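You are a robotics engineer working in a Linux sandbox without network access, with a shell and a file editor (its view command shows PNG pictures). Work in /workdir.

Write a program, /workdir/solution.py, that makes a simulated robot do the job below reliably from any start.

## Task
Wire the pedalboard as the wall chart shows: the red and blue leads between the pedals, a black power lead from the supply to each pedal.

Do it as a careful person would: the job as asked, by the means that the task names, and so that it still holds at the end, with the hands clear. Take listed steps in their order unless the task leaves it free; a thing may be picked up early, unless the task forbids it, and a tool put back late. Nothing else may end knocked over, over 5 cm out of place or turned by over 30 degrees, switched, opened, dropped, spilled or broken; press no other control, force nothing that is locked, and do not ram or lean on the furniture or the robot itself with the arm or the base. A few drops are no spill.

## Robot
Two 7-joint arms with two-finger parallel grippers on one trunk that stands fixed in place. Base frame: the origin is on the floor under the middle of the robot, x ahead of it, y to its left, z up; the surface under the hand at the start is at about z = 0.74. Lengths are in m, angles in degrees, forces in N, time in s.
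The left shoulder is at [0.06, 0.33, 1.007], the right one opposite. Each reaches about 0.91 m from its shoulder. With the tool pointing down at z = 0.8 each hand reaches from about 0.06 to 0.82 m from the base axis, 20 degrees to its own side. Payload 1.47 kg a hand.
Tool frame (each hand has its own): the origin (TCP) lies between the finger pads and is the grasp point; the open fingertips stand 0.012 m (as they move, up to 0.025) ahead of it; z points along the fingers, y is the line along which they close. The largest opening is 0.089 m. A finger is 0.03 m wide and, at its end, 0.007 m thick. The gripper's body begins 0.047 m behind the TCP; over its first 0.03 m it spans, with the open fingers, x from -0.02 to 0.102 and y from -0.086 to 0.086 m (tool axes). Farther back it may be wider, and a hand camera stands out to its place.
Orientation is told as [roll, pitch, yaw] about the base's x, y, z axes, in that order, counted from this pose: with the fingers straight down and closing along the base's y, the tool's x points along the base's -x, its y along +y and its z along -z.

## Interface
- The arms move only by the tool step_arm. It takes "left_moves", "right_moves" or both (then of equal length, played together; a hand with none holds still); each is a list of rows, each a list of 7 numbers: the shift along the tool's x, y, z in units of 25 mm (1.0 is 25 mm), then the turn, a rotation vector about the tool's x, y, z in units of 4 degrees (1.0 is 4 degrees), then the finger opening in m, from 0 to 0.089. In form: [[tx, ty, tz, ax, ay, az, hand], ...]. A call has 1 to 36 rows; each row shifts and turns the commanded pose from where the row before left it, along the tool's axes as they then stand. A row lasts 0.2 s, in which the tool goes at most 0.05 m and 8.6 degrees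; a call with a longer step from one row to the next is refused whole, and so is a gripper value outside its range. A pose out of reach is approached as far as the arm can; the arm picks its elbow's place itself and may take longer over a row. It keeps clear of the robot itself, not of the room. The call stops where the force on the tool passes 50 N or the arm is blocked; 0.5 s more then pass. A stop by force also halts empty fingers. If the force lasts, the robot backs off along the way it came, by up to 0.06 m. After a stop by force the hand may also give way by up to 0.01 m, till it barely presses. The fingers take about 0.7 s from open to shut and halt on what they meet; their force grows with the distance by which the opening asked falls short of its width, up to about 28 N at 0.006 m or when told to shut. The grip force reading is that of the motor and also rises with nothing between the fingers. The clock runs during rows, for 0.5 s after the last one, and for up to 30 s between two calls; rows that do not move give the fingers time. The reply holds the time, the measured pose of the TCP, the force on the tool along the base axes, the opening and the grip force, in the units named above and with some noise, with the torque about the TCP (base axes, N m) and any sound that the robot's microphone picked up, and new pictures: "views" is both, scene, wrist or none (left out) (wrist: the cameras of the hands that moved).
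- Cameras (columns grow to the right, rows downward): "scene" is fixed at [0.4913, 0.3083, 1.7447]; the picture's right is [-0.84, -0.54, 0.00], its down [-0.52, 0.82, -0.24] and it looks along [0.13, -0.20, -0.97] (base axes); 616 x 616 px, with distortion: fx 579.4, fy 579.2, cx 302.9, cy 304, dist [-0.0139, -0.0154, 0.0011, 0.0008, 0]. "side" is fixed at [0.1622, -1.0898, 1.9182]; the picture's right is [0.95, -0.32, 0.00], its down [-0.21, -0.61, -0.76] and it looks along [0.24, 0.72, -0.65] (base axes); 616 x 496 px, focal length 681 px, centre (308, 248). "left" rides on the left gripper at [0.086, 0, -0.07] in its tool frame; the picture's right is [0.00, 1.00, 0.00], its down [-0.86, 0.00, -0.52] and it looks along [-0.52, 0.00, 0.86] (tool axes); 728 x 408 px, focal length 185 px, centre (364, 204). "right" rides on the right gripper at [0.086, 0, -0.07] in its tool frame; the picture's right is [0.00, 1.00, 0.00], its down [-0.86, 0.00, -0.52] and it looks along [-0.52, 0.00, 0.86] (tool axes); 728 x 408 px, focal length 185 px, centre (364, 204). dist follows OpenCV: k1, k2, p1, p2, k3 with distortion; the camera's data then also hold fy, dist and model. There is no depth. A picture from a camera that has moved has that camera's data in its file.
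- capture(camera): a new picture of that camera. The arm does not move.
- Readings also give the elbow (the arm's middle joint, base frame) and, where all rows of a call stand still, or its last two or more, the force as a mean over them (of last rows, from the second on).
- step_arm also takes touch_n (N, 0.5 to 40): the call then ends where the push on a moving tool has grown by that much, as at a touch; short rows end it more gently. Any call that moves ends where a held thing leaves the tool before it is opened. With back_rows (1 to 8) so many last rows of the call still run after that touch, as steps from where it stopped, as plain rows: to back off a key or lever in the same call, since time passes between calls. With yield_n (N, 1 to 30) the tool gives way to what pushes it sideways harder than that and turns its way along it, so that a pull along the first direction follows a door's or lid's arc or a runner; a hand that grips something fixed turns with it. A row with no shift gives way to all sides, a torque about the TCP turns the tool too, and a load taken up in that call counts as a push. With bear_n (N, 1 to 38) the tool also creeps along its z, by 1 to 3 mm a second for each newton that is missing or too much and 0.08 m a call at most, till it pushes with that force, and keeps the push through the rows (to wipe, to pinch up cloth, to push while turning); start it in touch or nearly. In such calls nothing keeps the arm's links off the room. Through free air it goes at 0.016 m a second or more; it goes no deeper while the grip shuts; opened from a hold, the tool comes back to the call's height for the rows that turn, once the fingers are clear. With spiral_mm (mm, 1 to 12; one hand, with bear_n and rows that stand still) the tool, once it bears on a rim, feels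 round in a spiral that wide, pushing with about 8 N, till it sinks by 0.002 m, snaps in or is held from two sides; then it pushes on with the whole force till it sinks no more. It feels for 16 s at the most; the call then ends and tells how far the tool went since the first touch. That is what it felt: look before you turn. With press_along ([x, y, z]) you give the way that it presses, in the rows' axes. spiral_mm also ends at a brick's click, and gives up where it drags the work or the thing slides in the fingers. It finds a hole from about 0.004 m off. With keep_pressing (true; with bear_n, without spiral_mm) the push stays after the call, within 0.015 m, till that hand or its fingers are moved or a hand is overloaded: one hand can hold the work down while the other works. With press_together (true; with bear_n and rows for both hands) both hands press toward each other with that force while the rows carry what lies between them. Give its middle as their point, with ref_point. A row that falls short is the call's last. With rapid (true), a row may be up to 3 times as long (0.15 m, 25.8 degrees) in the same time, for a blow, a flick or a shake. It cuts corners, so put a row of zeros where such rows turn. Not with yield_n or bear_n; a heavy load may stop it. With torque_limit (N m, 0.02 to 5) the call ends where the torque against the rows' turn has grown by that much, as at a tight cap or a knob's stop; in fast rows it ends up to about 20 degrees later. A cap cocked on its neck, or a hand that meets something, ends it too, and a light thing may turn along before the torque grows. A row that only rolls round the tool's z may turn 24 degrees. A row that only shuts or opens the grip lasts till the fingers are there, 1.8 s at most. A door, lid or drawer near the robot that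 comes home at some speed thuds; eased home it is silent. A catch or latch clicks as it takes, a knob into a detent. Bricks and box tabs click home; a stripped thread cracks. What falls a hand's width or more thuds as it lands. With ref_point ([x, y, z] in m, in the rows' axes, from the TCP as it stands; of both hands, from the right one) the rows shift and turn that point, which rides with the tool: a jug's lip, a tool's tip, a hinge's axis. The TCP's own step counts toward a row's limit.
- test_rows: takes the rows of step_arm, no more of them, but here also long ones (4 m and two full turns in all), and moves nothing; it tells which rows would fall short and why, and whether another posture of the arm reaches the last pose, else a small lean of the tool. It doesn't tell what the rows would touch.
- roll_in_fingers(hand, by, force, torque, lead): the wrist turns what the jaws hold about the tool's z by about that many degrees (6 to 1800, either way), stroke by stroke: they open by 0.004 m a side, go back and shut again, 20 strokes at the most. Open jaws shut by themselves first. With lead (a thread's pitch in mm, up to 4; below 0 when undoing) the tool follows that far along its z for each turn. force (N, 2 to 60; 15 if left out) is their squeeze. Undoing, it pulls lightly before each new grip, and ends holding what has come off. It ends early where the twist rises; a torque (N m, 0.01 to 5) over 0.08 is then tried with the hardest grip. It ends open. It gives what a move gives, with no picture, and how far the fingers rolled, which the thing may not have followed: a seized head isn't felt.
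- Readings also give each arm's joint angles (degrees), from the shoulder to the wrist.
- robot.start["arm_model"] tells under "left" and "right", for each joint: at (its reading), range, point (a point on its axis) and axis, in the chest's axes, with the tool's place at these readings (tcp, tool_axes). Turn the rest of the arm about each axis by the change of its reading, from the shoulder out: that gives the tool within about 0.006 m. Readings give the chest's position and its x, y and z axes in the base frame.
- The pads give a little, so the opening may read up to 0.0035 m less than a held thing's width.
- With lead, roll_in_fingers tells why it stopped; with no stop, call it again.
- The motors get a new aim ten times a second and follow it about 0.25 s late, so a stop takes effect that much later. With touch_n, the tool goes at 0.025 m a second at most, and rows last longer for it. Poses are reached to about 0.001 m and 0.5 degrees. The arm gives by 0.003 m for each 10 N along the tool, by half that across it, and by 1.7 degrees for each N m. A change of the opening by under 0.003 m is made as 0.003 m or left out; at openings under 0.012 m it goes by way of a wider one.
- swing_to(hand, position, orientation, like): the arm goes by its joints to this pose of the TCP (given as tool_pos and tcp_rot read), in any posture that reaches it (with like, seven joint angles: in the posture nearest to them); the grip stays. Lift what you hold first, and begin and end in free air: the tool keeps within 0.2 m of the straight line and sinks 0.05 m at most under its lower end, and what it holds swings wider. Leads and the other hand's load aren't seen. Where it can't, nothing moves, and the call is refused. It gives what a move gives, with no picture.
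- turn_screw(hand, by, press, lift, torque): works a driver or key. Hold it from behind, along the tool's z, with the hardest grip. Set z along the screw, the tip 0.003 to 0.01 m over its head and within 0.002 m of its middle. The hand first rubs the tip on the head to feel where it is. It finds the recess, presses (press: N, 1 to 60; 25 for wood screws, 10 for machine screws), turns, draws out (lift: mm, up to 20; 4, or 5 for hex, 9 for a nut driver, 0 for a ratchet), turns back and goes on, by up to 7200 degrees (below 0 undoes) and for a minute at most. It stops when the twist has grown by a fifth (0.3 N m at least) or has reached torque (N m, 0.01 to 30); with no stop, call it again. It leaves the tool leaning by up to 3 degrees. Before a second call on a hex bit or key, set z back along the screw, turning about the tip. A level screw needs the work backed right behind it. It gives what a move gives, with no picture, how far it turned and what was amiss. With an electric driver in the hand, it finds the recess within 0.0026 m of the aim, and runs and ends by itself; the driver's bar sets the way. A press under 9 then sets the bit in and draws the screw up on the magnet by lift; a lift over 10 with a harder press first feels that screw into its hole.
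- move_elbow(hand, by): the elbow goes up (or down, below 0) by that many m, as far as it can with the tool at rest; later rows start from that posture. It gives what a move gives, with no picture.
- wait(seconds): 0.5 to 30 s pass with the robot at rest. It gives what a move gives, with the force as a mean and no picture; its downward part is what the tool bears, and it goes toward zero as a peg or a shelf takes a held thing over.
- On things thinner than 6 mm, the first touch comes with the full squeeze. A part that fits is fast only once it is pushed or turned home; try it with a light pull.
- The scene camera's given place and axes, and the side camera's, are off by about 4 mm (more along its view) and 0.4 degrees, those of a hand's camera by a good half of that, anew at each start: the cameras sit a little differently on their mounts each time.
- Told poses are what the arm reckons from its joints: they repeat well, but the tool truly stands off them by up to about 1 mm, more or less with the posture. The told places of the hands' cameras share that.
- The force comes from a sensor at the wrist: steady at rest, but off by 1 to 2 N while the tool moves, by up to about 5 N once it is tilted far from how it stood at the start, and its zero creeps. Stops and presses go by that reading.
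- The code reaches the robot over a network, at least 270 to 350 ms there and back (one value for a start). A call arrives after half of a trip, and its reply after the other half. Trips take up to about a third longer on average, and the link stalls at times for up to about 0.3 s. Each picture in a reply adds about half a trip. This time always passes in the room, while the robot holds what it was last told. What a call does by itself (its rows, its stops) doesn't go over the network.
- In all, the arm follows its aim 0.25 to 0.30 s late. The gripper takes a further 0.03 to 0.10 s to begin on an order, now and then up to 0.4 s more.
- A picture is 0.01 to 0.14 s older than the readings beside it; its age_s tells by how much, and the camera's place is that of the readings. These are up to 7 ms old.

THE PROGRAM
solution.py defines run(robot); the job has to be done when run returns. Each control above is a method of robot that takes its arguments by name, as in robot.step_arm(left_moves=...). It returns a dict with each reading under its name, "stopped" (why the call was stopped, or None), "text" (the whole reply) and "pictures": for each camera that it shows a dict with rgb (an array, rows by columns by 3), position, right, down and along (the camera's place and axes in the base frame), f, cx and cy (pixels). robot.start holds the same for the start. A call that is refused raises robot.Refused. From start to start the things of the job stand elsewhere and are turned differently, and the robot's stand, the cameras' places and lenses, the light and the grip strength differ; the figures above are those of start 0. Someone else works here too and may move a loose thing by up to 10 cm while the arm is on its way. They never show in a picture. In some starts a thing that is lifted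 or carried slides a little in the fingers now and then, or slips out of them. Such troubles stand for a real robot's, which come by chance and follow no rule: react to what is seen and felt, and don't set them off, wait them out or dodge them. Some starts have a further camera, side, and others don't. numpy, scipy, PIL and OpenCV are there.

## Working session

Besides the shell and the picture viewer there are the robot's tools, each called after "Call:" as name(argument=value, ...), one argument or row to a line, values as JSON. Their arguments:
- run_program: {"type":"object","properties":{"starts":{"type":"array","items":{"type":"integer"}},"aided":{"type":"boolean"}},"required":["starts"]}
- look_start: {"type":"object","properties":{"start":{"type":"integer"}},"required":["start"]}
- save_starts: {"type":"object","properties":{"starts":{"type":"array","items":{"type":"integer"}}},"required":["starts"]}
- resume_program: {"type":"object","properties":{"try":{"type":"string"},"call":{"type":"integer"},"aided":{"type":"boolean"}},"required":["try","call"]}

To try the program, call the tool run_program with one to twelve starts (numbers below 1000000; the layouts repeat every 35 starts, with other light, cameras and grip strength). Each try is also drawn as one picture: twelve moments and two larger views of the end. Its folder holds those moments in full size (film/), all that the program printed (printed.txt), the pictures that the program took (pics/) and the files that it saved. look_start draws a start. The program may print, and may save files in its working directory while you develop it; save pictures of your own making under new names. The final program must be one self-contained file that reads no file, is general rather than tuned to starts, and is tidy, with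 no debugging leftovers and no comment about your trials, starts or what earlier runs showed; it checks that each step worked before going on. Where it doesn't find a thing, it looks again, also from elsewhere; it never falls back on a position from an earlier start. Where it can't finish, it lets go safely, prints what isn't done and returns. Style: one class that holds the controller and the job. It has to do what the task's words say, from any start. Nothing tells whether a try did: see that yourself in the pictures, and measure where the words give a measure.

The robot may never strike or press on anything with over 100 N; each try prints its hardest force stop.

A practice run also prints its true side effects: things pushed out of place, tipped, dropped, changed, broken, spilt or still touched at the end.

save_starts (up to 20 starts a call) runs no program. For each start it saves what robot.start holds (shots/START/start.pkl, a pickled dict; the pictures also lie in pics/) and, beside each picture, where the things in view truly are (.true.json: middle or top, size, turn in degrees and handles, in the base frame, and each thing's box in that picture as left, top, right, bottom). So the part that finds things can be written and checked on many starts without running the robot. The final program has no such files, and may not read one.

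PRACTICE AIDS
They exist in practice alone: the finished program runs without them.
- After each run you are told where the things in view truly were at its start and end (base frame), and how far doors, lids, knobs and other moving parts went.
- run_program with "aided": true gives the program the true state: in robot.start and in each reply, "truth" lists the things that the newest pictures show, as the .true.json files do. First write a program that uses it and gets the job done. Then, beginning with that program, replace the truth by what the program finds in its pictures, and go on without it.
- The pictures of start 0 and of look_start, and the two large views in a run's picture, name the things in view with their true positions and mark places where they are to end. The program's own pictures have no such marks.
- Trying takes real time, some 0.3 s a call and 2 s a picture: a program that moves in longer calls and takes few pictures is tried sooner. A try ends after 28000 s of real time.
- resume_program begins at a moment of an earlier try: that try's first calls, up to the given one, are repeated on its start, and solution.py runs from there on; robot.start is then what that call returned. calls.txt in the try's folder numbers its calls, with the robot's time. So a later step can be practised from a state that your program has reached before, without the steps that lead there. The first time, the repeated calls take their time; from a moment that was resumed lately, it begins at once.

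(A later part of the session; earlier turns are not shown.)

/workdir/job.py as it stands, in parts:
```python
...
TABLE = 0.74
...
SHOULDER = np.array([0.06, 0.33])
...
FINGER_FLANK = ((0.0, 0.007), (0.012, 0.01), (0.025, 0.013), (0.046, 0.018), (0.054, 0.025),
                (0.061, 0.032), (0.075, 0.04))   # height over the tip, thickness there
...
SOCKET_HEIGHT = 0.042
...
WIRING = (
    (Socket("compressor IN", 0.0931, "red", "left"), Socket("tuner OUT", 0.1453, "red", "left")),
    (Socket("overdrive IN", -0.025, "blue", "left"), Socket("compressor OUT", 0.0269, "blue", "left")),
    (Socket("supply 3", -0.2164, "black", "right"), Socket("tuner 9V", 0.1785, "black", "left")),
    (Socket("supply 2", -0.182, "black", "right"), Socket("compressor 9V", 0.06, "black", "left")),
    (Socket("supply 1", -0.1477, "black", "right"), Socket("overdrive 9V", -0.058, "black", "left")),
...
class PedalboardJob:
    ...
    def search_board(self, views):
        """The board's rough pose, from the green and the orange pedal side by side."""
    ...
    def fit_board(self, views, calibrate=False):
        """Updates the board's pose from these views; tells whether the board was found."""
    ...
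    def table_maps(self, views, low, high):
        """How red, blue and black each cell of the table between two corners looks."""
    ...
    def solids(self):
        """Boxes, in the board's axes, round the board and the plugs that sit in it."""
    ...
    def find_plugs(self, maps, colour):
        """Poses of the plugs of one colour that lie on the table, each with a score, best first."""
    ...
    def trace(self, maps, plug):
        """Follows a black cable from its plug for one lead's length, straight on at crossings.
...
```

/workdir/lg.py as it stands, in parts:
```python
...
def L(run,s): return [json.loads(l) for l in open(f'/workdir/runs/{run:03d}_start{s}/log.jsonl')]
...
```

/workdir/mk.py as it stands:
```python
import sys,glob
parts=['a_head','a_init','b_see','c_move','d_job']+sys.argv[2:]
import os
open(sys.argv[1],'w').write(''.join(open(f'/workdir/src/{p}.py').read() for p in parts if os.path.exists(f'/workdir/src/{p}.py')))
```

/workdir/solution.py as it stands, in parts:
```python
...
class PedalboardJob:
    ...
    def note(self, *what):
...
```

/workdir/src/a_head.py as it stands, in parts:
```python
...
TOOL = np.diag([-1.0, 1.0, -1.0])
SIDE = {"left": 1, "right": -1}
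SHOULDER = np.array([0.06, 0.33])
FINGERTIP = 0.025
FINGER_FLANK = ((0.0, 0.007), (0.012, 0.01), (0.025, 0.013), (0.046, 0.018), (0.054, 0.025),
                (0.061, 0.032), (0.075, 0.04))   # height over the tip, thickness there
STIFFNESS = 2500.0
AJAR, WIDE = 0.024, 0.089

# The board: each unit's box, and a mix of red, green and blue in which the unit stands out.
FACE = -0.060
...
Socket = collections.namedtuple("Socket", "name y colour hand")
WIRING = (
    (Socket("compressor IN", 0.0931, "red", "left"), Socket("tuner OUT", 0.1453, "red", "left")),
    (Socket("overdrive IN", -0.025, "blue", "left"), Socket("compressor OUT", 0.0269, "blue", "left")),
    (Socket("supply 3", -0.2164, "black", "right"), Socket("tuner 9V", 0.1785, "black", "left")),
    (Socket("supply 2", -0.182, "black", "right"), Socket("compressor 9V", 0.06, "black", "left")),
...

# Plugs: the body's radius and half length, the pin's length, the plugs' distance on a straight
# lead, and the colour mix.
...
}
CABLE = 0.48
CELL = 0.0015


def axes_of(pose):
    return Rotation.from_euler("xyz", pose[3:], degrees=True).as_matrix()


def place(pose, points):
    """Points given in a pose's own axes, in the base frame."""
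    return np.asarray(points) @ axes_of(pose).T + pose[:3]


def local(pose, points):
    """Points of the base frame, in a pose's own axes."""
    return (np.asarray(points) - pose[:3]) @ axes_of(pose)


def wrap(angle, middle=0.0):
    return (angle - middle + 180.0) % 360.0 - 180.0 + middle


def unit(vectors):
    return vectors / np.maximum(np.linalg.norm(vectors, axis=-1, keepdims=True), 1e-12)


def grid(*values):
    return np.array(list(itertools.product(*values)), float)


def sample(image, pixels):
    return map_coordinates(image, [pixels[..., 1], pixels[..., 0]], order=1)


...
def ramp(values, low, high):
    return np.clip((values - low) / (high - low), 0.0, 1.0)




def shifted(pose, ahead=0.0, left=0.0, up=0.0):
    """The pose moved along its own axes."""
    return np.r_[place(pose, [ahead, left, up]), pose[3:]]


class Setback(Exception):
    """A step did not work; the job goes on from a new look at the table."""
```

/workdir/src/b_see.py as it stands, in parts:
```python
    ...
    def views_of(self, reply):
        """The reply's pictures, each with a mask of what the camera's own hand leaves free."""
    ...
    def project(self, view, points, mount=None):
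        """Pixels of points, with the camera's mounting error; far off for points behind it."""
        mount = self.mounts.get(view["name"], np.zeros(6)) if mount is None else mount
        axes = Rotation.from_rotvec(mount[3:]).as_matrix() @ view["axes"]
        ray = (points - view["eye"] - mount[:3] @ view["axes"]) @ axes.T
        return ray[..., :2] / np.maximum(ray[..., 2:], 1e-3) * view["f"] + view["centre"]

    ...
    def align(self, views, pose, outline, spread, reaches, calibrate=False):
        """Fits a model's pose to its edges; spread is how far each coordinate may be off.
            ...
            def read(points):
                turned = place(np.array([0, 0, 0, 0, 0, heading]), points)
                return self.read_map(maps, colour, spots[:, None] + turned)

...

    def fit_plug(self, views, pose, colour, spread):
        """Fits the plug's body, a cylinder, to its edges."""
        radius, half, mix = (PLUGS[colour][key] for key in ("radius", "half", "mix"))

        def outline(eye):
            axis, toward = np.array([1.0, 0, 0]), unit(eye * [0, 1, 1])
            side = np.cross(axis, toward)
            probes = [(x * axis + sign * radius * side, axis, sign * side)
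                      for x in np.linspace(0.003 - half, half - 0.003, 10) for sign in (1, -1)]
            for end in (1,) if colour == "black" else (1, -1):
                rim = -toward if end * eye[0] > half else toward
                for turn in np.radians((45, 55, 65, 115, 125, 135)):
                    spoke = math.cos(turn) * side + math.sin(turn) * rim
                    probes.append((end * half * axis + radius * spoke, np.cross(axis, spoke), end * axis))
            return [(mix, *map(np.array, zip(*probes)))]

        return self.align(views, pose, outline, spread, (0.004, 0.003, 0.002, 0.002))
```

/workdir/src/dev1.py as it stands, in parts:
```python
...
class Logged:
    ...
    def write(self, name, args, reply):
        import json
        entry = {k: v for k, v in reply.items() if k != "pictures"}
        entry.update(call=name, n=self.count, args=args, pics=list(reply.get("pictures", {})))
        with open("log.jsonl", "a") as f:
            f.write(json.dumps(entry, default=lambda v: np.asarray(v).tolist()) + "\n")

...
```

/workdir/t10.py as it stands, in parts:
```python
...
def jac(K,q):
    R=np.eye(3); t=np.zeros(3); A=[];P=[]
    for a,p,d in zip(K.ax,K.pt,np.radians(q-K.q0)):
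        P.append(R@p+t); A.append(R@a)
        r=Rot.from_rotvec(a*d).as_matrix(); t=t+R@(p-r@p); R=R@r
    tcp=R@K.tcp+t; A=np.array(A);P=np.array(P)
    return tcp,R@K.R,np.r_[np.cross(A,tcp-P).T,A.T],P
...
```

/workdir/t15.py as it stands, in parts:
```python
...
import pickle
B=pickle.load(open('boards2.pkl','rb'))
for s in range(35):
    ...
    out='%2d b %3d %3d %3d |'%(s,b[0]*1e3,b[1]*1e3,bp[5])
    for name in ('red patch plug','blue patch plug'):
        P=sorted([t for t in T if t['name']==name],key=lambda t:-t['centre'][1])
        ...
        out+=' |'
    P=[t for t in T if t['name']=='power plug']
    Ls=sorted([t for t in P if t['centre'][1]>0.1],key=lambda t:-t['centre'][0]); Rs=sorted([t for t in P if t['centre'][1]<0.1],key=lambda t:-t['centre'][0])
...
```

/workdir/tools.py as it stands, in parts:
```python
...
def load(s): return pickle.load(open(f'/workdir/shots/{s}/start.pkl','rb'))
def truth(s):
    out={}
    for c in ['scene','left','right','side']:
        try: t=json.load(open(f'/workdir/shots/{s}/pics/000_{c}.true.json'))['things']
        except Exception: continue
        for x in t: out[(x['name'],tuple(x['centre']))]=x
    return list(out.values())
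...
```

```bash
cd /workdir && python - <<'E'
from t10 import *
G=L(12,8)
for h,p,ey in (('left',(0.58,0.31,0.98),0.215),('right',(0.55,-0.36,0.98),-0.39)):
    K=Kin(G[0],h)
    q0,e,pts=K.ik(np.array(p),rot(0,0,180),np.array([50,25,-50,100,20,70,0.]),lambda q,pts:np.array([300*(pts[3,1]-ey)]))
    print(h,q0,pts[3]*1e3)
K=Kin(G[0],'right')
for ey in (-0.33,-0.36,-0.39):
  q0,e,pts=K.ik(np.array((0.55,-0.36,0.98)),rot(0,0,180),np.array([10,25,-10,100,20,70,0.]),lambda q,pts:np.array([300*(pts[3,1]-ey)]))
  out=''
  for x,y,yaw in ((0.35,-0.25,270),(0.35,-0.1,270),(0.62,-0.15,270),(0.68,0.02,180),(0.5,0.0,180),(0.35,-0.18,180)):
    a=np.r_[0.55,-0.36,0.98,0,0,-180]; b=np.array([x,y,0.78,0,0,-yaw]); q=q0.copy()
    for there in np.linspace(a,b,25)[1:]:
        for it in range(3):
            p,R,J,_=jac(K,q); q=q+np.degrees(np.linalg.pinv(J)@np.r_[there[:3]-p,Rot.from_matrix(rot(*there[3:])@R.T).as_rotvec()])
    az=np.degrees(np.arctan2(0.33+y,x-0.06))
    out+=' | J2 %3d J7 %4d d%4d e %3d'%(q[1],q[6],q[6]-(yaw-180+az),K.fk(q)[2][3,1]*1e3)
  print(q0,out)
import collections
print(collections.Counter(str(e.get('heard')) for s in (8,13,24,70) for e in L(12,s)))
print(collections.Counter(str(e.get('stopped'))[:110] for s in (8,13,24,70) for e in L(12,s)).most_common(12))
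print([ (e['n'],e['time_s']) for e in G[:8]])
print([k for k in G[5] if k!='truth'])
E
```

```text
left [ 67.  28. -77. 102.  28.  73. -18.] [ 165.  215. 1261.]
right [-74.  13.  76. 110. -13.  67.   6.] [ 130. -390. 1290.]
[ 11.   4. -15. 111.   1.  66.  -4.]  | J2  -8 J7  105 d   0 e -326 | J2   3 J7  129 d   0 e -289 | J2  37 J7   99 d  -8 e -229 | J2  65 J7   28 d  -1 e -184 | J2  29 J7   37 d   0 e -216 | J2  -3 J7   27 d   0 e -314
[-60.   7.  58. 111.  -6.  66.   1.]  | J2 -22 J7   74 d -30 e -219 | J2 -23 J7   98 d -30 e -196 | J2  41 J7  124 d  16 e -337 | J2  71 J7   41 d  12 e -224 | J2  40 J7   61 d  24 e -305 | J2 -12 J7    8 d -19 e -256
[ 106.  -13. -104.  110.  -13.   67.    6.]  | J2  37 J7   63 d -41 e -156 | J2  41 J7   85 d -42 e -138 | J2 -42 J7  127 d  19 e -348 | J2 -72 J7   42 d  13 e -227 | J2 -42 J7   63 d  26 e -315 | J2  21 J7   -2 d -30 e -216
Counter({'None': 743, 'snap': 17, 'thud, thud': 1})
[('None', 648), ('stopped in row 2 (left hand): the arm was blocked (forearm on something outside); the commanded pose is now th', 17), ('stopped in row 3 (right hand): it sank and bears again, or is held from two sides; the commanded pose is now t', 8), ('stopped in row 3 (left hand): it sank and bears again, or is held from two sides; the commanded pose is now th', 8), ('stopped in row 6 (left hand): the force on the tool changed by as much as was asked; the commanded pose now li', 8), ('stopped in row 3 (left hand): the arm was blocked (forearm on something outside); the commanded pose is now th', 7), ('stopped in row 3 (left hand): the force on the tool changed by as much as was asked; the commanded pose now li', 6), ('stopped in row 5 (right hand): the force on the tool changed by as much as was asked; the commanded pose now l', 4), ('stopped in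 row 5 (left hand): the force on the tool changed by as much as was asked; the commanded pose now li', 4), ('stopped in row 6 (left hand): the arm was blocked (forearm on something outside); the commanded pose is now th', 3), ('stopped in row 3 (left hand): the force on the tool passed its limit at 71 N (the readings are from after the ', 3), ('stopped in row 2 (left hand): the arm was blocked; the commanded pose is now the measured one', 2)]
[(0, 0.0), (1, 3.2), (2, 7.4), (3, 11.8), (4, 12.9), (5, 18.9), (6, 20.6), (7, 24.6)]
['stopped', 'text', 'time_s', 'left_tool_pos', 'left_tcp_rot', 'left_wrist_force', 'left_ft_torque', 'left_grip_width', 'left_grip_force', 'left_joint angles', 'left_elbow', 'right_tool_pos', 'right_tcp_rot', 'right_wrist_force', 'right_ft_torque', 'right_grip_width', 'right_grip_force', 'right_joint angles', 'right_elbow', "left joints allow a turn about the tool's z of", "right joints allow a turn about the tool's z of", 'chest position', 'chest axes', 'call', 'n', 'args', 'pics']
```

```bash
cd /workdir && python - <<'E'
from t10 import *
G=L(12,8)
K=Kin(G[0],'right')
q0,e,pts=K.ik(np.array((0.62,-0.38,0.98)),rot(0,0,180),np.array([-10,25,10,100,0,70,0.]),lambda q,pts:np.array([300*(pts[3,1]+0.37)]))
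print(q0,pts[3]*1e3)
E
cp -r src src_v1
python - <<'E'
import re
p='/workdir/src/a_head.py'; s=open(p).read()
s=s.replace('''SHOULDER = np.array([0.06, 0.33])
FINGERTIP = 0.025
''','''SHOULDER = np.array([0.06, 0.33])
REACH = 0.7
WALL = 0.485
FINGERTIP = 0.025
''')
s=s.replace('''STIFFNESS = 2500.0
AJAR, WIDE = 0.024, 0.089
''','''CAMERA_HOUSING = (0.102, 0.04, 0.072)            # ahead, to each side, over the fingertips
STIFFNESS = 2500.0
AJAR, WIDE = 0.024, 0.089

# Where each hand waits, with joint angles that keep the elbow in from the wall on the left.
HOME = {"left": (np.array([0.58, 0.31, 0.98, 0, 0, 180]), [67, 28, -77, 102, 28, 73, -18]),
        "right": (np.array([0.62, -0.38, 0.98, 0, 0, -180]), [-18, 19, 16, 96, -6, 66, -1])}
''')
s=s.replace('''    (Socket("compressor IN", 0.0931, "red", "left"), Socket("tuner OUT", 0.1453, "red", "left")),
    (Socket("overdrive IN", -0.025, "blue", "left"), Socket("compressor OUT", 0.0269, "blue", "left")),
''','''    (Socket("tuner OUT", 0.1453, "red", "left"), Socket("compressor IN", 0.0931, "red", "left")),
    (Socket("compressor OUT", 0.0269, "blue", "left"), Socket("overdrive IN", -0.025, "blue", "left")),
''')
s=s.replace('''CELL = 0.0015
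''','''CELL = 0.0015
TRIES = 6

# How a hand holds a plug: turned by 0 or 180 degrees from it, its TCP at offset in the plug's axes.
Hold = collections.namedtuple("Hold", "hand colour turn offset")
''')
s=s.replace('''



def shifted''','''

def shifted''')
open(p,'w').write(s)
E
cat > src/a_init.py <<'E'
class PedalboardJob:
    def __init__(self, robot):
        self.robot = robot
        self.now = robot.start
        self.aim = {hand: self.pose(hand) for hand in SIDE}
        self.opening = dict.fromkeys(SIDE, WIDE)
        self.mounts = {hand: np.zeros(6) for hand in SIDE}
        self.board = None
        self.seated = set()
        self.other_end = None    # where the second plug of the black lead in work should lie
        self.hold = None
        self.way_back = []       # the poses that the held plug has been carried through
        self.tries = 0           # made so far at the socket in work

E
cat > src/c_move.py <<'E'
    # ------------------------------------------------------------------ moving

    def pose(self, hand):
        """The hand's pose, its yaw counted on with the last joint so that turns stay in range."""
        pose = np.r_[self.now[hand + "_tool_pos"], self.now[hand + "_tcp_rot"]]
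        pose[5] = wrap(pose[5], SIDE[hand] * (self.now[hand + "_joint angles"][6] + 175))
        return pose

    def force(self, hand):
        return np.array(self.now[hand + "_wrist_force"], float)

    def rows(self, hand, waypoints, step, turn):
        rows, here = [], self.aim[hand]
        for goal in waypoints:
            way = goal - here
            count = math.ceil(max(np.linalg.norm(way[:3]) / step, np.linalg.norm(way[3:]) / turn, 1))
            for there in np.linspace(here, goal, count + 1)[1:]:
                axes = axes_of(here) @ TOOL
                spin = Rotation.from_matrix(axes.T @ axes_of(there) @ TOOL).as_rotvec()
                row = [*((there - here)[:3] @ axes / 0.025), *(np.degrees(spin) / 4), self.opening[hand]]
                rows.append([float(value) for value in row])
                here = there
        return rows

    def move(self, paths, step=0.04, turn=7.5, free=True, views="none", **options):
        """Takes each hand through its waypoints. A free move has to arrive."""
        moves = {hand: self.rows(hand, path, step, turn) for hand, path in paths.items()}
        count = max(map(len, moves.values()))
        for hand, rows in moves.items():
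            rows += [[0.0] * 6 + [self.opening[hand]]] * (count - len(rows))
        for first in range(0, count, 36):
            self.now = self.robot.step_arm(
                **{hand + "_moves": rows[first:first + 36] for hand, rows in moves.items()},
                views=views if first + 36 >= count else "none", **options)
            if self.now["stopped"]:
                break
        late = []
        for hand, path in paths.items():
            short = path[-1] - self.pose(hand)
            if self.now["stopped"] or np.linalg.norm(short[:3]) > 0.008 or np.linalg.norm(short[3:]) > 4:
                self.aim[hand] = self.pose(hand)
                late.append(hand)
            else:
                self.aim[hand] = path[-1] - (0.3 * short if free else 0)
        if free and late:
            raise Setback(f"the {' and '.join(late)} hand did not arrive ({self.now['stopped']})")

    def grip(self, hand, opening):
        self.opening[hand] = opening
        self.now = self.robot.step_arm(**{hand + "_moves": [[0.0] * 6 + [opening]]})
        return self.now[hand + "_grip_width"]

    def look(self, paths):
        self.move(paths, views="wrist")
        return self.views_of(self.now)

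    def before_board(self, distance, y, height, pitch=0.0, yaw=0.0):
        """A pose that far in front of the sockets, at that y on the board and height over the table."""
        return np.r_[place(self.board, [FACE - distance, y, height]), 0, pitch, yaw]

    def restore_postures(self):
        """Swings each arm that is out of its home posture into it."""
        for hand, (pose, angles) in HOME.items():
            if abs(np.subtract(self.now[hand + "_joint angles"], angles)).max() > 10:
                self.now = self.robot.swing_to(hand=hand, position=pose[:3].tolist(),
                                               orientation=pose[3:].tolist(), like=angles)
                self.aim[hand] = self.pose(hand) if self.now["stopped"] else pose
                if self.now["stopped"]:
                    raise Setback(f"the {hand} arm was stopped ({self.now['stopped']})")

E
cat >> src/b_see.py <<'E'
    def fit_patch_plug(self, views, start, colour, spread):
        """Fits the plug's body, a cylinder, to the area of its colour, which has soft edges."""
        radius, half = PATCH["radius"], PATCH["half"]
        ring = np.radians(np.arange(0, 360, 15))
        fan = np.r_[ring, np.radians(np.r_[84:97:2, 264:277:2])]

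        def outside(view, pose, pixels, ends=((half, radius), (-half, radius))):
            """How many pixels these lie outside the hull of two circles round the plug's axis."""
            rims = np.array([self.project(view, place(pose, np.c_[0 * ring + x, r * np.cos(ring),
                                                                  r * np.sin(ring)])) for x, r in ends])
            axis = rims[0].mean(0) - rims[1].mean(0)
            angles = math.atan2(axis[1], axis[0]) + fan
            normals = np.array([np.cos(angles), np.sin(angles)])
            return (pixels @ normals - (rims @ normals).max((0, 1))).max(1)

        def misses(state):
            pose = start + state[:6] * spread
            return np.concatenate([state] + [
                (0.5 - 0.5 * np.tanh((outside(view, pose, pixels) - state[6]) / 1.4) - cover) / 0.3
                for view, pixels, cover in areas])

        state = np.zeros(7)
        for refined in (False, True):
            pose, areas = start + state[:6] * spread, []
            for view in views:
                pixels = grid(range(-40, 41), range(-40, 41)) + self.project(view, pose[:3]).round()
                beyond = outside(view, pose, pixels)
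                used = (beyond < 6) & (sample(view["free"], pixels) > 0.99)
                if refined:
                    end = np.sign(local(pose, view["eye"])[0])
                    stub = (end * half, 0.00425 - 0.00075 * end), (end * (half + 0.012), 0.0035)
                    used &= outside(view, pose, pixels, stub) > 0.5
                pixels, beyond = pixels[used], beyond[used]
                if not ((beyond > 3).any() and (beyond < -2).any()):
                    raise Setback(f"the {colour} plug is hidden")
                r, g, b = (sample(view["rgb"][..., k], pixels) for k in range(3))
                own, other = (r, g) if colour == "red" else (b, r)
                tint = (own - np.median((own / (other + 1))[beyond > 3]) * other) / (r + g + b + 30)
                ground, body = np.median(tint[beyond > 3]), np.median(tint[beyond < -2])
                areas.append((view, pixels, ramp(tint, ground, max(body, ground + 0.02))))
            state = least_squares(misses, state, loss="soft_l1", max_nfev=30).x
        return start + state[:6] * spread

E
sed -i 's/def fit_plug(self, views, pose, colour, spread):/def fit_power_plug(self, views, pose, spread):/' src/b_see.py
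python - <<'E'
p='/workdir/src/b_see.py'; s=open(p).read()
a=s.index('        radius, half, mix = (PLUGS[colour][key]'); b=s.index('        return self.align(views, pose, outline, spread, (0.004')
s=s[:a]+'''        radius, half = POWER["radius"], POWER["half"]

        def outline(eye):
            axis, toward = np.array([1.0, 0, 0]), unit(eye * [0, 1, 1])
            side = np.cross(axis, toward)
            probes = [(x * axis + sign * radius * side, axis, sign * side)
                      for x in np.linspace(0.003 - half, half - 0.003, 10) for sign in (1, -1)]
            rim = -toward if eye[0] > half else toward
            for turn in np.radians((45, 55, 65, 115, 125, 135)):
                spoke = math.cos(turn) * side + math.sin(turn) * rim
                probes.append((half * axis + radius * spoke, np.cross(axis, spoke), axis))
            return [((-1.0, 0.0, 0.0), *map(np.array, zip(*probes)))]

'''+s[b:]
open(p,'w').write(s)
p='/workdir/src/a_head.py'; s=open(p).read()
a=s.index('# Plugs: the body'); b=s.index('CABLE = 0.48')
s=s[:a]+'''# Plugs: the body's radius and half length, the pin's length, the plugs' distance on a straight lead.
PATCH = dict(radius=0.007, half=0.015, pin=0.030, span=0.196)
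POWER = dict(radius=0.006, half=0.013, pin=0.009, span=0.511)
PLUGS = {"red": PATCH, "blue": PATCH, "black": POWER}
'''+s[b:]
open(p,'w').write(s)
E
tail -c 300 src/b_see.py | cat -A | tail -3; grep -n "return self.align(views, pose, outline" -A3 src/b_see.py
```

```text
[-25.  19.  24.  92.  -8.  70.   0.] [ 195. -370. 1269.]
            state = least_squares(misses, state, loss="soft_l1", max_nfev=30).x$
        return start + state[:6] * spread$
$
291:        return self.align(views, pose, outline, spread, (0.004, 0.003, 0.002, 0.002))
292-
293-    def fit_patch_plug(self, views, start, colour, spread):
294-        """Fits the plug's body, a cylinder, to the area of its colour, which has soft edges."""
```

```bash
cd /workdir && sed -i 's/\[-18, 19, 16, 96, -6, 66, -1\]/[-25, 19, 24, 92, -8, 70, 0]/' src/a_head.py && cat > src/d_job.py <<'E'
    # ------------------------------------------------------------------ looking round

    def lookouts(self, distance, shift, height=0.213, pitch=5, yaws=(180, -180)):
        """Poses from which the two hands' cameras see the board and the table before it."""
        left = min(0.17, 0.35 - self.board[1])
        return {"left": [self.before_board(distance, shift + left, height, pitch, yaws[0])],
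                "right": [self.before_board(distance, shift - 0.2, height, pitch, yaws[1])]}

    def get_ready(self):
        """Finds the board, and the hand cameras' mounting errors from two opposite views of it."""
        self.board = self.search_board(self.views_of(self.now))
        paths = {}
        for hand, side in SIDE.items():
            yaw = self.aim[hand][5]
            paths[hand] = [np.array([0.46, 0.2 * side, 1.02, 0, 0, yaw + 45 * np.sign(180 * side - yaw)])]
        self.move(paths)
        self.restore_postures()
        for distance, shift in ((0.05, -0.03), (0.1, -0.08), (0.02, 0.0)):
            views = self.look(self.lookouts(distance, shift, 0.17, 20))
            views += self.look(self.lookouts(distance + 0.035, shift, 0.185, 15, (40, -10)))
            if self.fit_board(views, calibrate=True):
                return
        raise Setback("the board was not found")

    def survey(self):
        """Updates the board's pose; gives the pictures, which differ in place from try to try."""
        self.move({hand: [pose] for hand, (pose, _) in HOME.items()})
        self.restore_postures()
        self.opening = dict.fromkeys(SIDE, WIDE)
        back, shift = ((0, 0), (0.03, -0.04), (-0.02, -0.02))[self.tries % 3]
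        views = self.look(self.lookouts(0.1 + back, shift))
        views += self.look(self.lookouts(0.19, shift - 0.08))
        if not self.fit_board(views):
            raise Setback("the board was not found")
        return views

    # ------------------------------------------------------------------ choosing a plug

    def choose_patch_plugs(self, maps, socket, partner):
        plugs = [plug for plug in self.find_plugs(maps, socket.colour) if plug[1] > 0.3]
        if partner in self.seated:
            anchor = self.before_board(0.015, partner.y, 0)
            return [plug for plug, _ in plugs if math.dist(plug[:2], anchor[:2]) < 0.23][:1]
        plugs = [plug for plug, score in plugs[:2] if score > 0.6 * plugs[0][1]]
        return sorted(plugs, key=lambda plug: abs(local(self.board, plug[:3])[1] - socket.y + 0.05))

    def choose_power_plugs(self, maps, socket, partner):
        found = self.find_plugs(maps, "black")
        if not found:
            return []
        plugs = np.array([plug for plug, _ in found])
        ends, cables = map(np.array, zip(*(self.trace(maps, plug) for plug in plugs)))
        merit = np.array([score for _, score in found]) + cables
        leads_to = ramp(np.linalg.norm(ends[:, None] - plugs[:, :2], axis=2), 0.05, 0.02)
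        leads_to *= 1 - np.eye(len(plugs))
        if partner in self.seated:
            anchor = self.before_board(0.02, partner.y, 0)[:2]
            merit += ramp(np.linalg.norm(ends - anchor, axis=1), 0.15, 0.05)
            merit -= 0.5 * ((leads_to + leads_to.T) * (merit > 1.3)).max(1)
            merit -= 3 * (np.linalg.norm(plugs[:, :2] - anchor, axis=1) > POWER["span"] + 0.03)
            if self.other_end is not None:
                merit += 0.7 * ramp(np.linalg.norm(plugs[:, :2] - self.other_end, axis=1), 0.05, 0.015)
            self.note("merits", *["(%d %d) %.2f" % (*(1e3 * p[:2]), m) for p, m in zip(plugs, merit)])
            return [plugs[merit.argmax()]]
        pairs = np.minimum(merit[:, None] + merit + 0.7 * (leads_to + leads_to.T), 4.0)
        pairs += plugs[:, :1] + plugs[:, 0]
        apart = np.linalg.norm(plugs[:, None, :2] - plugs[:, :2], axis=2)
        pairs -= 3 * ((apart < 0.05) | (apart > POWER["span"] + 0.03))
        pair = np.unravel_index(pairs.argmax(), pairs.shape)
        first, second = sorted(plugs[list(pair)], key=lambda plug: -SIDE[socket.hand] * plug[1])
        self.other_end = second[:2]
        return [first]

    # ------------------------------------------------------------------ planning a grip and a way

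    @staticmethod
    def hand_at(hold, plug):
        """The pose of the hand when the plug that it holds has this pose."""
        lean = -plug[3:5] if hold.turn else plug[3:5]
        return np.r_[place(plug, hold.offset), lean, wrap(plug[5] + hold.turn, 180 * SIDE[hold.hand])]

    @staticmethod
    def in_range(hand, pose):
        """Whether the hand reaches a pose, with its last joint in range and its camera off the wall."""
        ahead, outward = pose[:2] * [1, SIDE[hand]] - SHOULDER
        joint = SIDE[hand] * pose[5] - math.degrees(math.atan2(outward, ahead))
        return (math.hypot(ahead, outward) < REACH and 35 < joint < 325
                and pose[1] + np.interp(pose[5], (185, 235), (0.06, 0.11)) < WALL)

    def clear_roll(self, hold, plug):
        """The least roll round the plug with which the hand stays off the board, if any."""
        ahead, aside, over = CAMERA_HOUSING
        hull = [(x, side * (AJAR / 2 + thick), height) for side in (1, -1)
                for x in (-0.015, 0, 0.015) for height, thick in FINGER_FLANK]
        hull = np.r_[hull, grid((-ahead, -ahead / 2), (-aside, aside), [over])] - [0, 0, FINGERTIP]
        boxes = self.solids()
        for roll in (0, 4, -4, 8, -8, 12, -12):
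            hand = self.hand_at(hold, np.r_[plug[:3], roll, plug[4:]])
            points = local(self.board, place(hand, hull))[:, None]
            if np.maximum(boxes[:, 0] - points, points - boxes[:, 1]).max(2).min() > 0.003:
                return roll
        return None

    def on_bend(self, anchor, bend, height):
        """The pose of a patch lead's free plug when the cable bends by that angle from its socket."""
        reach = 0.2 * np.exp(1j * np.radians(bend) * np.linspace(-0.3, 1.2, 40).clip(0, 1)).mean()
        return self.before_board(reach.real, anchor.y - reach.imag, height, 0, self.board[5] + 180 + bend)

    def way_for(self, plug, socket, partner, direct):
        """Poses that take a plug, without straining its lead, toward the socket if direct, else
        to a spot on the table from which it can be taken there."""
        radius = PLUGS[socket.colour]["radius"]
        x, y, _ = local(self.board, plug[:3])
        way = [shifted(plug, up=0.02), np.r_[place(plug, [-0.02, 0, 0.07]), 0, 0, plug[5]]]
        if socket.colour != "black" and partner in self.seated:
            bend = wrap(plug[5] - self.board[5] - 180, 60 * np.sign(partner.y - y))
            goal = 120 if direct else 55
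            bends = np.linspace(bend, goal, math.ceil(abs(goal - bend) / 40) + 1)[1:]
            way += [self.on_bend(partner, angle, 0.07) for angle in bends]
            return way if direct else way + [self.on_bend(partner, goal, radius)]
        if not direct:
            y += np.clip(plug[1], *((0.05, 0.3) if socket.hand == "left" else (-0.14, -0.04))) - plug[1]
            distance, heading = np.clip(FACE - x, 0.15, 0.22), 90 if wrap(plug[5]) > 0 else -90
            return way + [self.before_board(distance, y, height, 0, heading) for height in (0.07, radius)]
        if socket.colour != "black":
            return way + [self.before_board(0.125, socket.y - 0.09, 0.21, 0, 55)]
        if partner not in self.seated and self.other_end[1] > 0.365:
            return way + [way[-1] - [0, self.other_end[1] - 0.34, 0, 0, 0, 0]]
        return way

    def plan(self, plugs, socket, partner):
        """Chooses a plug and a hold, and tells whether the plug can go straight to the socket.

        For that the hand's camera has to be on the side of the tip, where it is over the board."""
        offset = (-0.0045, 0, FINGERTIP - PLUGS[socket.colour]["radius"] + 0.0015)
        hands = sorted(SIDE, key=lambda hand: hand != socket.hand)
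        choices = [(socket.hand, 180, True)] + [(hand, turn, False) for hand in hands for turn in (0, 180)]
        for (hand, turn, direct), plug in itertools.product(choices, plugs):
            hold, way = Hold(hand, socket.colour, turn, offset), self.way_for(plug, socket, partner, direct)
            if (all(self.in_range(hand, self.hand_at(hold, pose)) for pose in [plug] + way)
                    and self.clear_roll(hold, plug) is not None):
                return plug, hold, direct
        raise Setback(f"no loose {socket.colour} plug is in sight and in reach")

    # ------------------------------------------------------------------ picking up and carrying

    def measure_plug(self, plug, hold):
        """Looks at the plug from close by: from its side for its tilt, and along it."""
        hand, colour = hold.hand, hold.colour
        self.opening[hand] = AJAR
        above = np.r_[self.hand_at(hold, plug)[:2], TABLE + 0.1, 0, 0, self.hand_at(hold, plug)[5]]
        asides = [above + [0, 0, 0, 0, 0, turn] for turn in (-90, 90)]
        asides = sorted((pose for pose in asides if self.in_range(hand, pose)),
                        key=lambda pose: abs(abs(pose[5]) - 170))
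        paths, views = {idle: [HOME[idle][0]] for idle in SIDE if idle != hand}, []
        for pose in asides[:1] + [above]:
            views += [view for view in self.look({hand: [pose], **paths}) if view["name"] == hand]
            paths = {}
        maps = self.table_maps(views, plug[:2] - 0.09, plug[:2] + 0.09)
        for seen, score in self.find_plugs(maps, colour):
            ahead, left, _ = local(plug, seen[:3])
            if score > 0.35 and abs(ahead) < 0.025 and abs(left) < 0.012 and abs(wrap(seen[5] - plug[5])) < 30:
                break
        else:
            raise Setback(f"the {colour} plug is no longer there")
        if colour == "black":
            flat, _, share = self.fit_power_plug(views, seen, (0.005, 0.005, 0, 0, 0, 10))
            fitted, _, agreed = self.fit_power_plug(views, flat, (0.005, 0.005, 0.004, 0, 8, 10))
            self.note("fits", flat, share, fitted, agreed)
            if max(share, agreed) < 0.4:
                raise Setback("the black plug's outline is unclear")
            if agreed < 0.6 or (fitted[2] < flat[2] + 0.002 and abs(fitted[4]) < 2.5):
                return flat
        else:
            fitted = self.fit_patch_plug(views, seen, colour, (0.005, 0.005, 0.004, 0, 10, 10))
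            self.note("fits", seen, fitted)
        if fitted[2] < seen[2] + 0.001 and abs(fitted[4]) < 4:
            fitted[[2, 4]] = seen[2], 0
        fitted[2] = max(fitted[2], seen[2] + PLUGS[colour]["half"] * abs(math.sin(math.radians(fitted[4]))))
        return fitted

    def pick_up(self, plug, hold):
        """Grips the plug's body with the fingertips just off the table, or over a cable beside it."""
        hand, colour = hold.hand, hold.colour
        plug[3] = self.clear_roll(hold, plug) or 0
        lean = (AJAR / 2 + 0.007) * abs(math.sin(math.radians(plug[3])))
        goal = shifted(self.hand_at(hold, plug), up=max(lean - 0.0007, 0))
        self.move({hand: [shifted(goal, up=0.05)]}, step=0.025)
        self.move({hand: [goal]}, step=0.003, free=False, touch_n=4)
        self.note("landed", goal, self.pose(hand) - goal)
        if local(goal, self.pose(hand)[:3])[2] > 0.0035:
            raise Setback(f"the fingers landed on something beside the {colour} plug")
        for second in (False, True):
            if second:
                self.grip(hand, AJAR)
                self.move({hand: [shifted(goal, up=0.003)]})
            width = self.grip(hand, 0.0)
            self.note("grasp", plug, width)
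            if -0.0015 < width - 2 * PLUGS[colour]["radius"] < 0.001:
                self.hold = hold._replace(offset=local(plug, self.pose(hand)[:3]) * [1, 0, 1])
                self.way_back = [plug]
                return
        raise Setback(f"the grip on the {colour} plug is {1000 * width:.1f} mm wide")

    def carry(self, poses, **options):
        """Takes the held plug through these poses, and checks that it is still there."""
        hand, colour = self.hold.hand, self.hold.colour
        try:
            self.move({hand: [self.hand_at(self.hold, pose) for pose in poses]}, **options)
        finally:
            if self.now[hand + "_grip_width"] < 2 * PLUGS[colour]["radius"] - 0.003:
                self.way_back = []
                raise Setback(f"the {colour} plug slipped out of the fingers")

    def let_go(self, hand):
        """Lays a plug that is still held down at the end of its way back, and lifts the open hand."""
        way, self.way_back = self.way_back[::-1], []
        try:
            if way[1:]:
                self.carry(way[:-1], step=0.02, free=False)
            if way:
                self.carry(way[-1:], step=0.003, free=False, touch_n=4)
        finally:
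            if self.opening[hand] == 0:
                self.grip(hand, 0.021)
            rise = TABLE + 0.13 - self.aim[hand][2]
            if rise > 0:
                self.move({hand: [shifted(self.aim[hand], up=rise)]}, step=0.02, free=False)

    # ------------------------------------------------------------------ plugging in

    def at_socket(self, socket, depth, height=SOCKET_HEIGHT):
        """A plug's pose with its tip that deep in the socket, rolled toward a far shoulder."""
        plug, side = PLUGS[socket.colour], SIDE[socket.hand]
        pose = self.before_board(plug["half"] + plug["pin"] - depth, socket.y, height, 0, self.board[5])
        x, y = self.before_board(0.02, socket.y, 0)[:2]
        pose[3] = -side * np.clip(500 * (math.dist((x, side * y), SHOULDER) - 0.67), 0, 20)
        return pose

    def bring_over(self, socket, way):
        """Carries the plug to a spot over and before its socket, and checks the board from there."""
        self.way_back += way
        for _ in range(3):
            ready = self.at_socket(socket, -0.015, 0.09)
            self.carry(way + [ready], step=0.03, views="wrist")
            if not self.fit_board(self.views_of(self.now)):
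                break
            self.note("refit", self.board, self.at_socket(socket, -0.015, 0.09) - ready, self.fit_quality)
            if math.dist(ready[:3], self.at_socket(socket, -0.015, 0.09)[:3]) < 0.015:
                self.way_back.append(ready)
                return
            way = []
        raise Setback("the board was not found")

    def feel(self, socket, idle):
        """The tip's depth going by the hand's pose, and the force on the hand in the socket's axes."""
        mouth = self.at_socket(socket, 0)
        depth = local(mouth, self.pose(socket.hand)[:3])[0] - self.hold.offset[0]
        force = (self.force(socket.hand) - idle) @ axes_of(mouth)
        self.note("feel %.1f" % (1e3 * depth), force.round(1), self.now[socket.hand + "_ft_torque"],
                  (1e3 * local(mouth, self.pose(socket.hand)[:3]) - 1e3 * self.hold.offset)[1:].round(1),
                  self.now.get("heard"), (self.now["stopped"] or "")[28:70])
        return depth, force

    def push(self, socket, depth, force=np.zeros(3), **options):
        """Aims the tip at that depth, and gives way sideways to the force."""
        mouth, aim = self.at_socket(socket, 0), self.aim[socket.hand]
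        spot = local(mouth, aim[:3]) + force / (1.5 * STIFFNESS)
        spot[0] = depth + self.hold.offset[0]
        self.move({socket.hand: [np.r_[place(mouth, spot), aim[3:]]]}, step=0.003, free=False, **options)

    def snapped(self):
        return "snap" in (self.now.get("heard") or "")

    def find_mouth(self, socket, idle):
        """Brings the tip into the socket, feeling round for it where it meets the rim."""
        hand, pin = socket.hand, PLUGS[socket.colour]["pin"]
        self.push(socket, pin - 0.002, touch_n=5)
        depth, _ = self.feel(socket, idle)
        if depth < 0.005 and not self.snapped():
            self.now = self.robot.step_arm(**{hand + "_moves": [[0.0] * 7] * 3}, bear_n=6, spiral_mm=6,
                                           press_along=[1, 0, 0])
            self.aim[hand] = self.pose(hand)
            if self.feel(socket, idle)[0] < min(depth + 0.0015, 0.003) and not self.snapped():
                raise Setback(f"the plug did not find {socket.name}")

    def press_home(self, socket, idle):
        """Pushes in small steps till the plug snaps home. Where it binds, the fingers let it settle."""
        hand, pin = socket.hand, PLUGS[socket.colour]["pin"]
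        for first in (True, False, False):
            if not first:
                self.grip(hand, 2 * PLUGS[socket.colour]["radius"] + 0.004)
                self.grip(hand, 0.0)
                self.note("regrip")
            depth, force = self.feel(socket, idle)
            if depth < pin - 0.014:
                self.push(socket, pin - 0.008, force, touch_n=7)
                depth, force = self.feel(socket, idle)
            aimed = depth + 0.002
            while not self.snapped() and aimed < pin + 0.008 and -force[0] < (11.5 if pin > 0.02 else 20):
                aimed += 0.003
                self.push(socket, aimed, force)
                depth, force = self.feel(socket, idle)
            home = self.snapped()
            self.push(socket, max(aimed, depth) + min(force[0], 0) / STIFFNESS, force)
            if home or self.snapped():
                return True
        return False

    def insert(self, socket):
        self.carry([self.at_socket(socket, -0.012), self.at_socket(socket, -0.006)], step=0.015)
        self.way_back.append(self.at_socket(socket, -0.015))
        idle = self.force(socket.hand)
        self.feel(socket, idle)
        self.find_mouth(socket, idle)
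        if not (self.snapped() or self.press_home(socket, idle)):
            self.push(socket, -0.01, touch_n=5)
            if not self.now["stopped"]:
                raise Setback(f"the plug did not go into {socket.name}")
            print("no snap at", socket.name)
        self.seated.add(socket)
        self.way_back = []

    # ------------------------------------------------------------------ the job

    def connect(self, socket, partner):
        """One try at plugging one end of a lead into a socket; partner is the other end's socket."""
        maps = self.table_maps(self.survey(), (self.board[0] - 0.45, -0.5), (self.board[0] + 0.05, 0.56))
        choose = self.choose_power_plugs if socket.colour == "black" else self.choose_patch_plugs
        plugs = choose(maps, socket, partner)
        self.note("chosen", *plugs)
        plug, hold, direct = self.plan(plugs, socket, partner)
        self.note("plan", plug, hold.hand, hold.turn, direct)
        try:
            plug = self.measure_plug(plug, hold)
            self.pick_up(plug, hold)
            way = self.way_for(plug, socket, partner, direct)
            if socket.colour == "black" and partner not in self.seated:
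                self.other_end = self.other_end - [0, max(way[1][1] - way[-1][1] - 0.015, 0)]
            elif socket.colour == "black" and not direct:
                self.other_end = way[-1][:2]
            if direct:
                self.bring_over(socket, way)
                self.insert(socket)
            else:
                self.way_back = way[:-3:-1]
                self.carry(way[:-1], step=0.03)
        finally:
            self.let_go(hold.hand)

    def work(self):
        self.get_ready()
        for lead in WIRING:
            for socket, partner in (lead, lead[::-1]):
                self.tries = 0
                while socket not in self.seated and self.tries < 4:
                    self.note("socket", socket.name)
                    try:
                        self.connect(socket, partner)
                    except (Setback, self.robot.Refused) as setback:
                        print(f"{socket.name}: {str(setback)[:110]}")
                        self.note("SETBACK", str(setback)[:110])
                    self.tries += 1
                if socket not in self.seated:
                    break
            else:
                continue
            break
        self.tries = 0
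        self.survey()
        print("seated", len(self.seated), self.now["time_s"])

E
python mk.py job.py && python mk.py solution.py dev1 && cat > t17.py <<'E'
from tools import *
from job import *
import pickle
B=pickle.load(open('boards2.pkl','rb'))
class R: start=load(0)
def plugs_of(T,name):
    lead=[t for t in T if t['name']==name.replace('plug','lead')]
    P=[t for t in T if t['name']==name]; out=[]
    for t in P:
        c=np.array(t['centre']); 
        others=[np.array(u['centre']) for u in P if u is not t]
        span=0.216 if 'patch' in name else 0.511
        o=min(others,key=lambda u:abs(np.linalg.norm(u-c)-span)); d=unit(c-o)
        out.append(np.r_[c-d*(0.01 if 'patch' in name else 0),0,0,np.degrees(np.arctan2(d[1],d[0]))])
    return out
for s in range(35):
    j=PedalboardJob(R); b=B[s]; j.board=np.array([b[0],b[1],0.74,0,0,np.degrees(b[2])]); T=truth(s); out='%2d'%s
    for (so,pa),name in zip(WIRING,('red patch plug','blue patch plug')):
        P=sorted(plugs_of(T,name), key=lambda plug: abs(local(j.board, plug[:3])[1] - so.y + 0.05))
        try:
            p,h,d=j.plan(P,so,pa); out+=' | %s %4d %s %d %s roll %d'%(so.colour,p[5],h.hand,h.turn,d,j.clear_roll(h,p))
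        except Setback as e: out+=' | NONE'
        j.seated|={so,pa}
    P=plugs_of(T,'power plug')
    for p in P:
        if p[1]<0.1:
            j.other_end=p[:2]+[0,0.51]
            try: p,h,d=j.plan([p],*WIRING[2]); out+=' | ok' if d else ' | %s %d'%(h.hand,h.turn)
            except Setback: out+=' | NONE'
    if 'False' in out or 'NONE' in out or 'roll 0' not in out or out.count('ok')<3 or out.count('roll 0')<2: print(out)
E
python t17.py
```

```text
 0 | red  -99 left 180 True roll 0 | blue   89 left 180 True roll -8 | ok | ok | ok
 1 | red  -93 left 180 True roll 0 | blue   90 left 180 True roll -4 | ok | ok | ok
 2 | red  -90 left 180 True roll 4 | blue   97 left 180 True roll 0 | ok | ok | ok
 7 | red  -85 left 180 True roll 8 | blue   93 left 180 True roll 0 | ok | ok | ok
 8 | red  -84 left 180 True roll 8 | blue   90 left 180 True roll 0 | ok | ok | ok
13 | red -102 left 180 True roll 0 | blue   79 left 180 True roll -12 | ok | ok | ok
14 | red  -82 left 180 True roll 8 | blue   83 left 180 True roll 0 | ok | ok | ok
17 | red -102 left 180 True roll 4 | blue   84 left 180 True roll 0 | ok | ok | ok
18 | red  -89 left 180 True roll 8 | blue  121 left 180 True roll 0 | ok | ok | ok
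20 | red  -91 left 180 True roll 8 | blue   94 left 180 True roll 0 | ok | ok | ok
21 | red  -84 left 180 True roll 8 | blue   82 left 180 True roll 0 | ok | ok | ok
25 | red  -81 left 180 True roll 0 | blue   86 left 180 True roll -4 | ok | ok | ok
27 | red   92 left 180 True roll -8 | blue   97 left 180 True roll 0 | ok | ok | ok
29 | red  -96 left 180 True roll 0 | blue  113 left 0 False roll 0 | ok | ok | ok
32 | red  -95 left 180 True roll 0 | blue   99 left 180 True roll -8 | ok | ok | ok
34 | red  -88 left 180 True roll 8 | blue   93 left 180 True roll 0 | ok | ok | ok
```

```bash
cd /workdir && python - <<'E'
p='/workdir/src/d_job.py'; s=open(p).read()
s=s.replace('''        return (math.hypot(ahead, outward) < REACH and 35 < joint < 325
''','''        return (math.hypot(ahead, outward) < REACH and 35 < joint < (345 if hand == "left" else 322)
''')
open(p,'w').write(s)
E
python mk.py job.py && python mk.py solution.py dev1 && python -m pyflakes solution.py 2>/dev/null
```

```text
(no output)
```

Call:
run_program(
  starts=[70,13],
  aided=true,
)

```text
start 70: the program crashed; ended at 314 s after 141 calls; force stops 0; side effects: none; picture: runs/013_start70/film.png
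truly, at the start (base frame, m): red patch lead middle [0.576, 0.281, 0.744]; red patch plug middle [0.593, 0.387, 0.747], turned -11.0 degrees; red patch plug middle [0.56, 0.174, 0.747], turned -14.0 degrees; blue patch lead middle [0.627, -0.052, 0.744]; blue patch plug middle [0.627, 0.056, 0.747], turned -2.0 degrees; blue patch plug middle [0.626, -0.16, 0.747], turned -6.0 degrees; power lead middle [0.536, 0.075, 0.742]; power plug middle [0.524, 0.33, 0.746], turned 2.0 degrees; power plug middle [0.546, -0.181, 0.746], turned -178.0 degrees; power lead middle [0.448, 0.054, 0.742]; power plug middle [0.46, 0.309, 0.746], turned -3.0 degrees; power plug middle [0.434, -0.202, 0.746], turned 177.0 degrees; power lead middle [0.397, 0.131, 0.742]; power plug middle [0.392, 0.387, 0.746], turned 1.0 degrees; power plug middle [0.399, -0.124, 0.746], turned -179.0 degrees; polishing cloth middle [0.597, -0.315, 0.752], its own corners [[0.548, -0.215, 0.742], [0.492, -0.39, 0.741], [0.696, -0.408, 0.741], [0.689, -0.222, 0.741]], 44% lying open
truly, at the end (base frame, m): red patch lead middle [0.585, 0.197, 0.777]; red patch plug middle [0.654, 0.18, 0.782], turned 92.0 degrees; red patch plug middle [0.647, 0.232, 0.782], turned -89.0 degrees; blue patch lead middle [0.573, 0.077, 0.764]; blue patch plug middle [0.636, 0.115, 0.78], turned -88.0 degrees; blue patch plug middle [0.638, 0.059, 0.778], turned -119.0 degrees; power lead middle [0.535, 0.075, 0.742]; power plug middle [0.524, 0.33, 0.746], turned 3.0 degrees; power plug middle [0.545, -0.181, 0.746], turned -173.0 degrees; power lead middle [0.436, 0.054, 0.742]; power plug middle [0.461, 0.308, 0.746], turned -6.0 degrees; power plug middle [0.435, -0.2, 0.746], turned -179.0 degrees; power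 lead middle [0.397, 0.131, 0.742]; power plug middle [0.392, 0.387, 0.746], turned 1.0 degrees; power plug middle [0.399, -0.124, 0.746], turned -179.0 degrees; polishing cloth middle [0.597, -0.315, 0.752], its own corners [[0.548, -0.215, 0.742], [0.492, -0.39, 0.741], [0.696, -0.408, 0.741], [0.689, -0.222, 0.741]], 44% lying open
no snap at tuner OUT
compressor IN: no loose red plug is in sight and in reach
no snap at compressor OUT
overdrive IN: the blue plug slipped out of the fingers
overdrive IN: no loose blue plug is in sight and in reach
overdrive IN: no loose blue plug is in sight and in reach
overdrive IN: no loose blue plug is in sight and in reach
Traceback (most recent call last):
  File "solution.py", line 938, in run
    PedalboardJob(Logged(robot)).work()
    ~~~~~~~~~~~~~~~~~~~~~~~~~~~~~~~~~^^
  File "solution.py", line 904, in work
    self.survey()
    ~~~~~~~~~~~^^
  File "solution.py", line 561, in survey
    self.move({hand: [pose] for hand, (pose, _) in HOME.items()})
    ~~~~~~~~~^^^^^^^^^^^^^^^^^^^^^^^^^^^^^^^^^^^^^^^^^^^^^^^^^^^^
  File "solution.py", line 510, in move
    raise Setback(f"the {' and '.join(late)} hand did not arrive ({self.now['stopped']})")
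<run_path>.Setback: the left and right hand did not arrive (stopped in row 6 (left hand): the arm was blocked (forearm on something outside); the commanded pose is now the measured one)

start 13: the program crashed; ended at 676 s after 281 calls; force stops 0; side effects: none; picture: runs/013_start13/film.png
truly, at the start (base frame, m): red patch lead middle [0.537, 0.347, 0.744]; red patch plug middle [0.559, 0.452, 0.747], turned -14.0 degrees; red patch plug middle [0.514, 0.241, 0.747], turned -20.0 degrees; blue patch lead middle [0.546, -0.028, 0.744]; blue patch plug middle [0.567, 0.078, 0.747], turned -13.0 degrees; blue patch plug middle [0.526, -0.134, 0.747], turned -16.0 degrees; power lead middle [0.476, 0.137, 0.742]; power plug middle [0.475, 0.39, 0.746], turned 5.0 degrees; power plug middle [0.468, -0.116, 0.746], turned 179.0 degrees; power lead middle [0.484, 0.202, 0.743]; power plug middle [0.439, 0.454, 0.746], turned 7.0 degrees; power plug middle [0.5, -0.049, 0.746], turned 167.0 degrees; power lead middle [0.387, 0.12, 0.742]; power plug middle [0.375, 0.376, 0.746], turned 3.0 degrees; power plug middle [0.397, -0.135, 0.746], turned -177.0 degrees; polishing cloth middle [0.548, -0.265, 0.752], its own corners [[0.498, -0.165, 0.742], [0.442, -0.339, 0.741], [0.646, -0.358, 0.741], [0.639, -0.172, 0.741]], 44% lying open
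truly, at the end (base frame, m): red patch lead middle [0.526, 0.251, 0.777]; red patch plug middle [0.597, 0.232, 0.782], turned 91.0 degrees; red patch plug middle [0.585, 0.285, 0.782], turned 137.0 degrees; blue patch lead middle [0.523, 0.135, 0.778]; blue patch plug middle [0.592, 0.167, 0.782], turned 89.0 degrees; blue patch plug middle [0.588, 0.114, 0.782], turned -92.0 degrees; power lead middle [0.51, 0.118, 0.762]; power plug middle [0.587, 0.317, 0.782], turned -87.0 degrees; power plug middle [0.595, -0.076, 0.781], turned -116.0 degrees; power lead middle [0.475, 0.057, 0.756]; power plug middle [0.59, 0.199, 0.782], turned -87.0 degrees; power plug middle [0.595, -0.043, 0.782], turned 94.0 degrees; power lead middle [0.461, 0.028, 0.759]; power plug middle [0.592, 0.082, 0.782], turned -91.0 degrees; power plug middle [0.591, -0.009, 0.782], turned -80.0 degrees; polishing cloth middle [0.548, -0.265, 0.752], its own corners [[0.498, -0.165, 0.742], [0.442, -0.339, 0.741], [0.647, -0.358, 0.741], [0.639, -0.172, 0.741]], 44% lying open
no snap at tuner OUT
no snap at compressor OUT
no snap at overdrive IN
supply 1: the plug did not go into supply 1
no snap at supply 1
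Traceback (most recent call last):
  File "solution.py", line 938, in run
    PedalboardJob(Logged(robot)).work()
    ~~~~~~~~~~~~~~~~~~~~~~~~~~~~~~~~~^^
  File "solution.py", line 904, in work
    self.survey()
    ~~~~~~~~~~~^^
  File "solution.py", line 566, in survey
    views += self.look(self.lookouts(0.19, shift - 0.08))
             ~~~~~~~~~^^^^^^^^^^^^^^^^^^^^^^^^^^^^^^^^^^^
  File "solution.py", line 518, in look
    self.move(paths, views="wrist")
    ~~~~~~~~~^^^^^^^^^^^^^^^^^^^^^^
  File "solution.py", line 510, in move
    raise Setback(f"the {' and '.join(late)} hand did not arrive ({self.now['stopped']})")
<run_path>.Setback: the left and right hand did not arrive (stopped in row 3 (left hand): the arm was blocked (forearm on something outside); the commanded pose is now the measured one)
```

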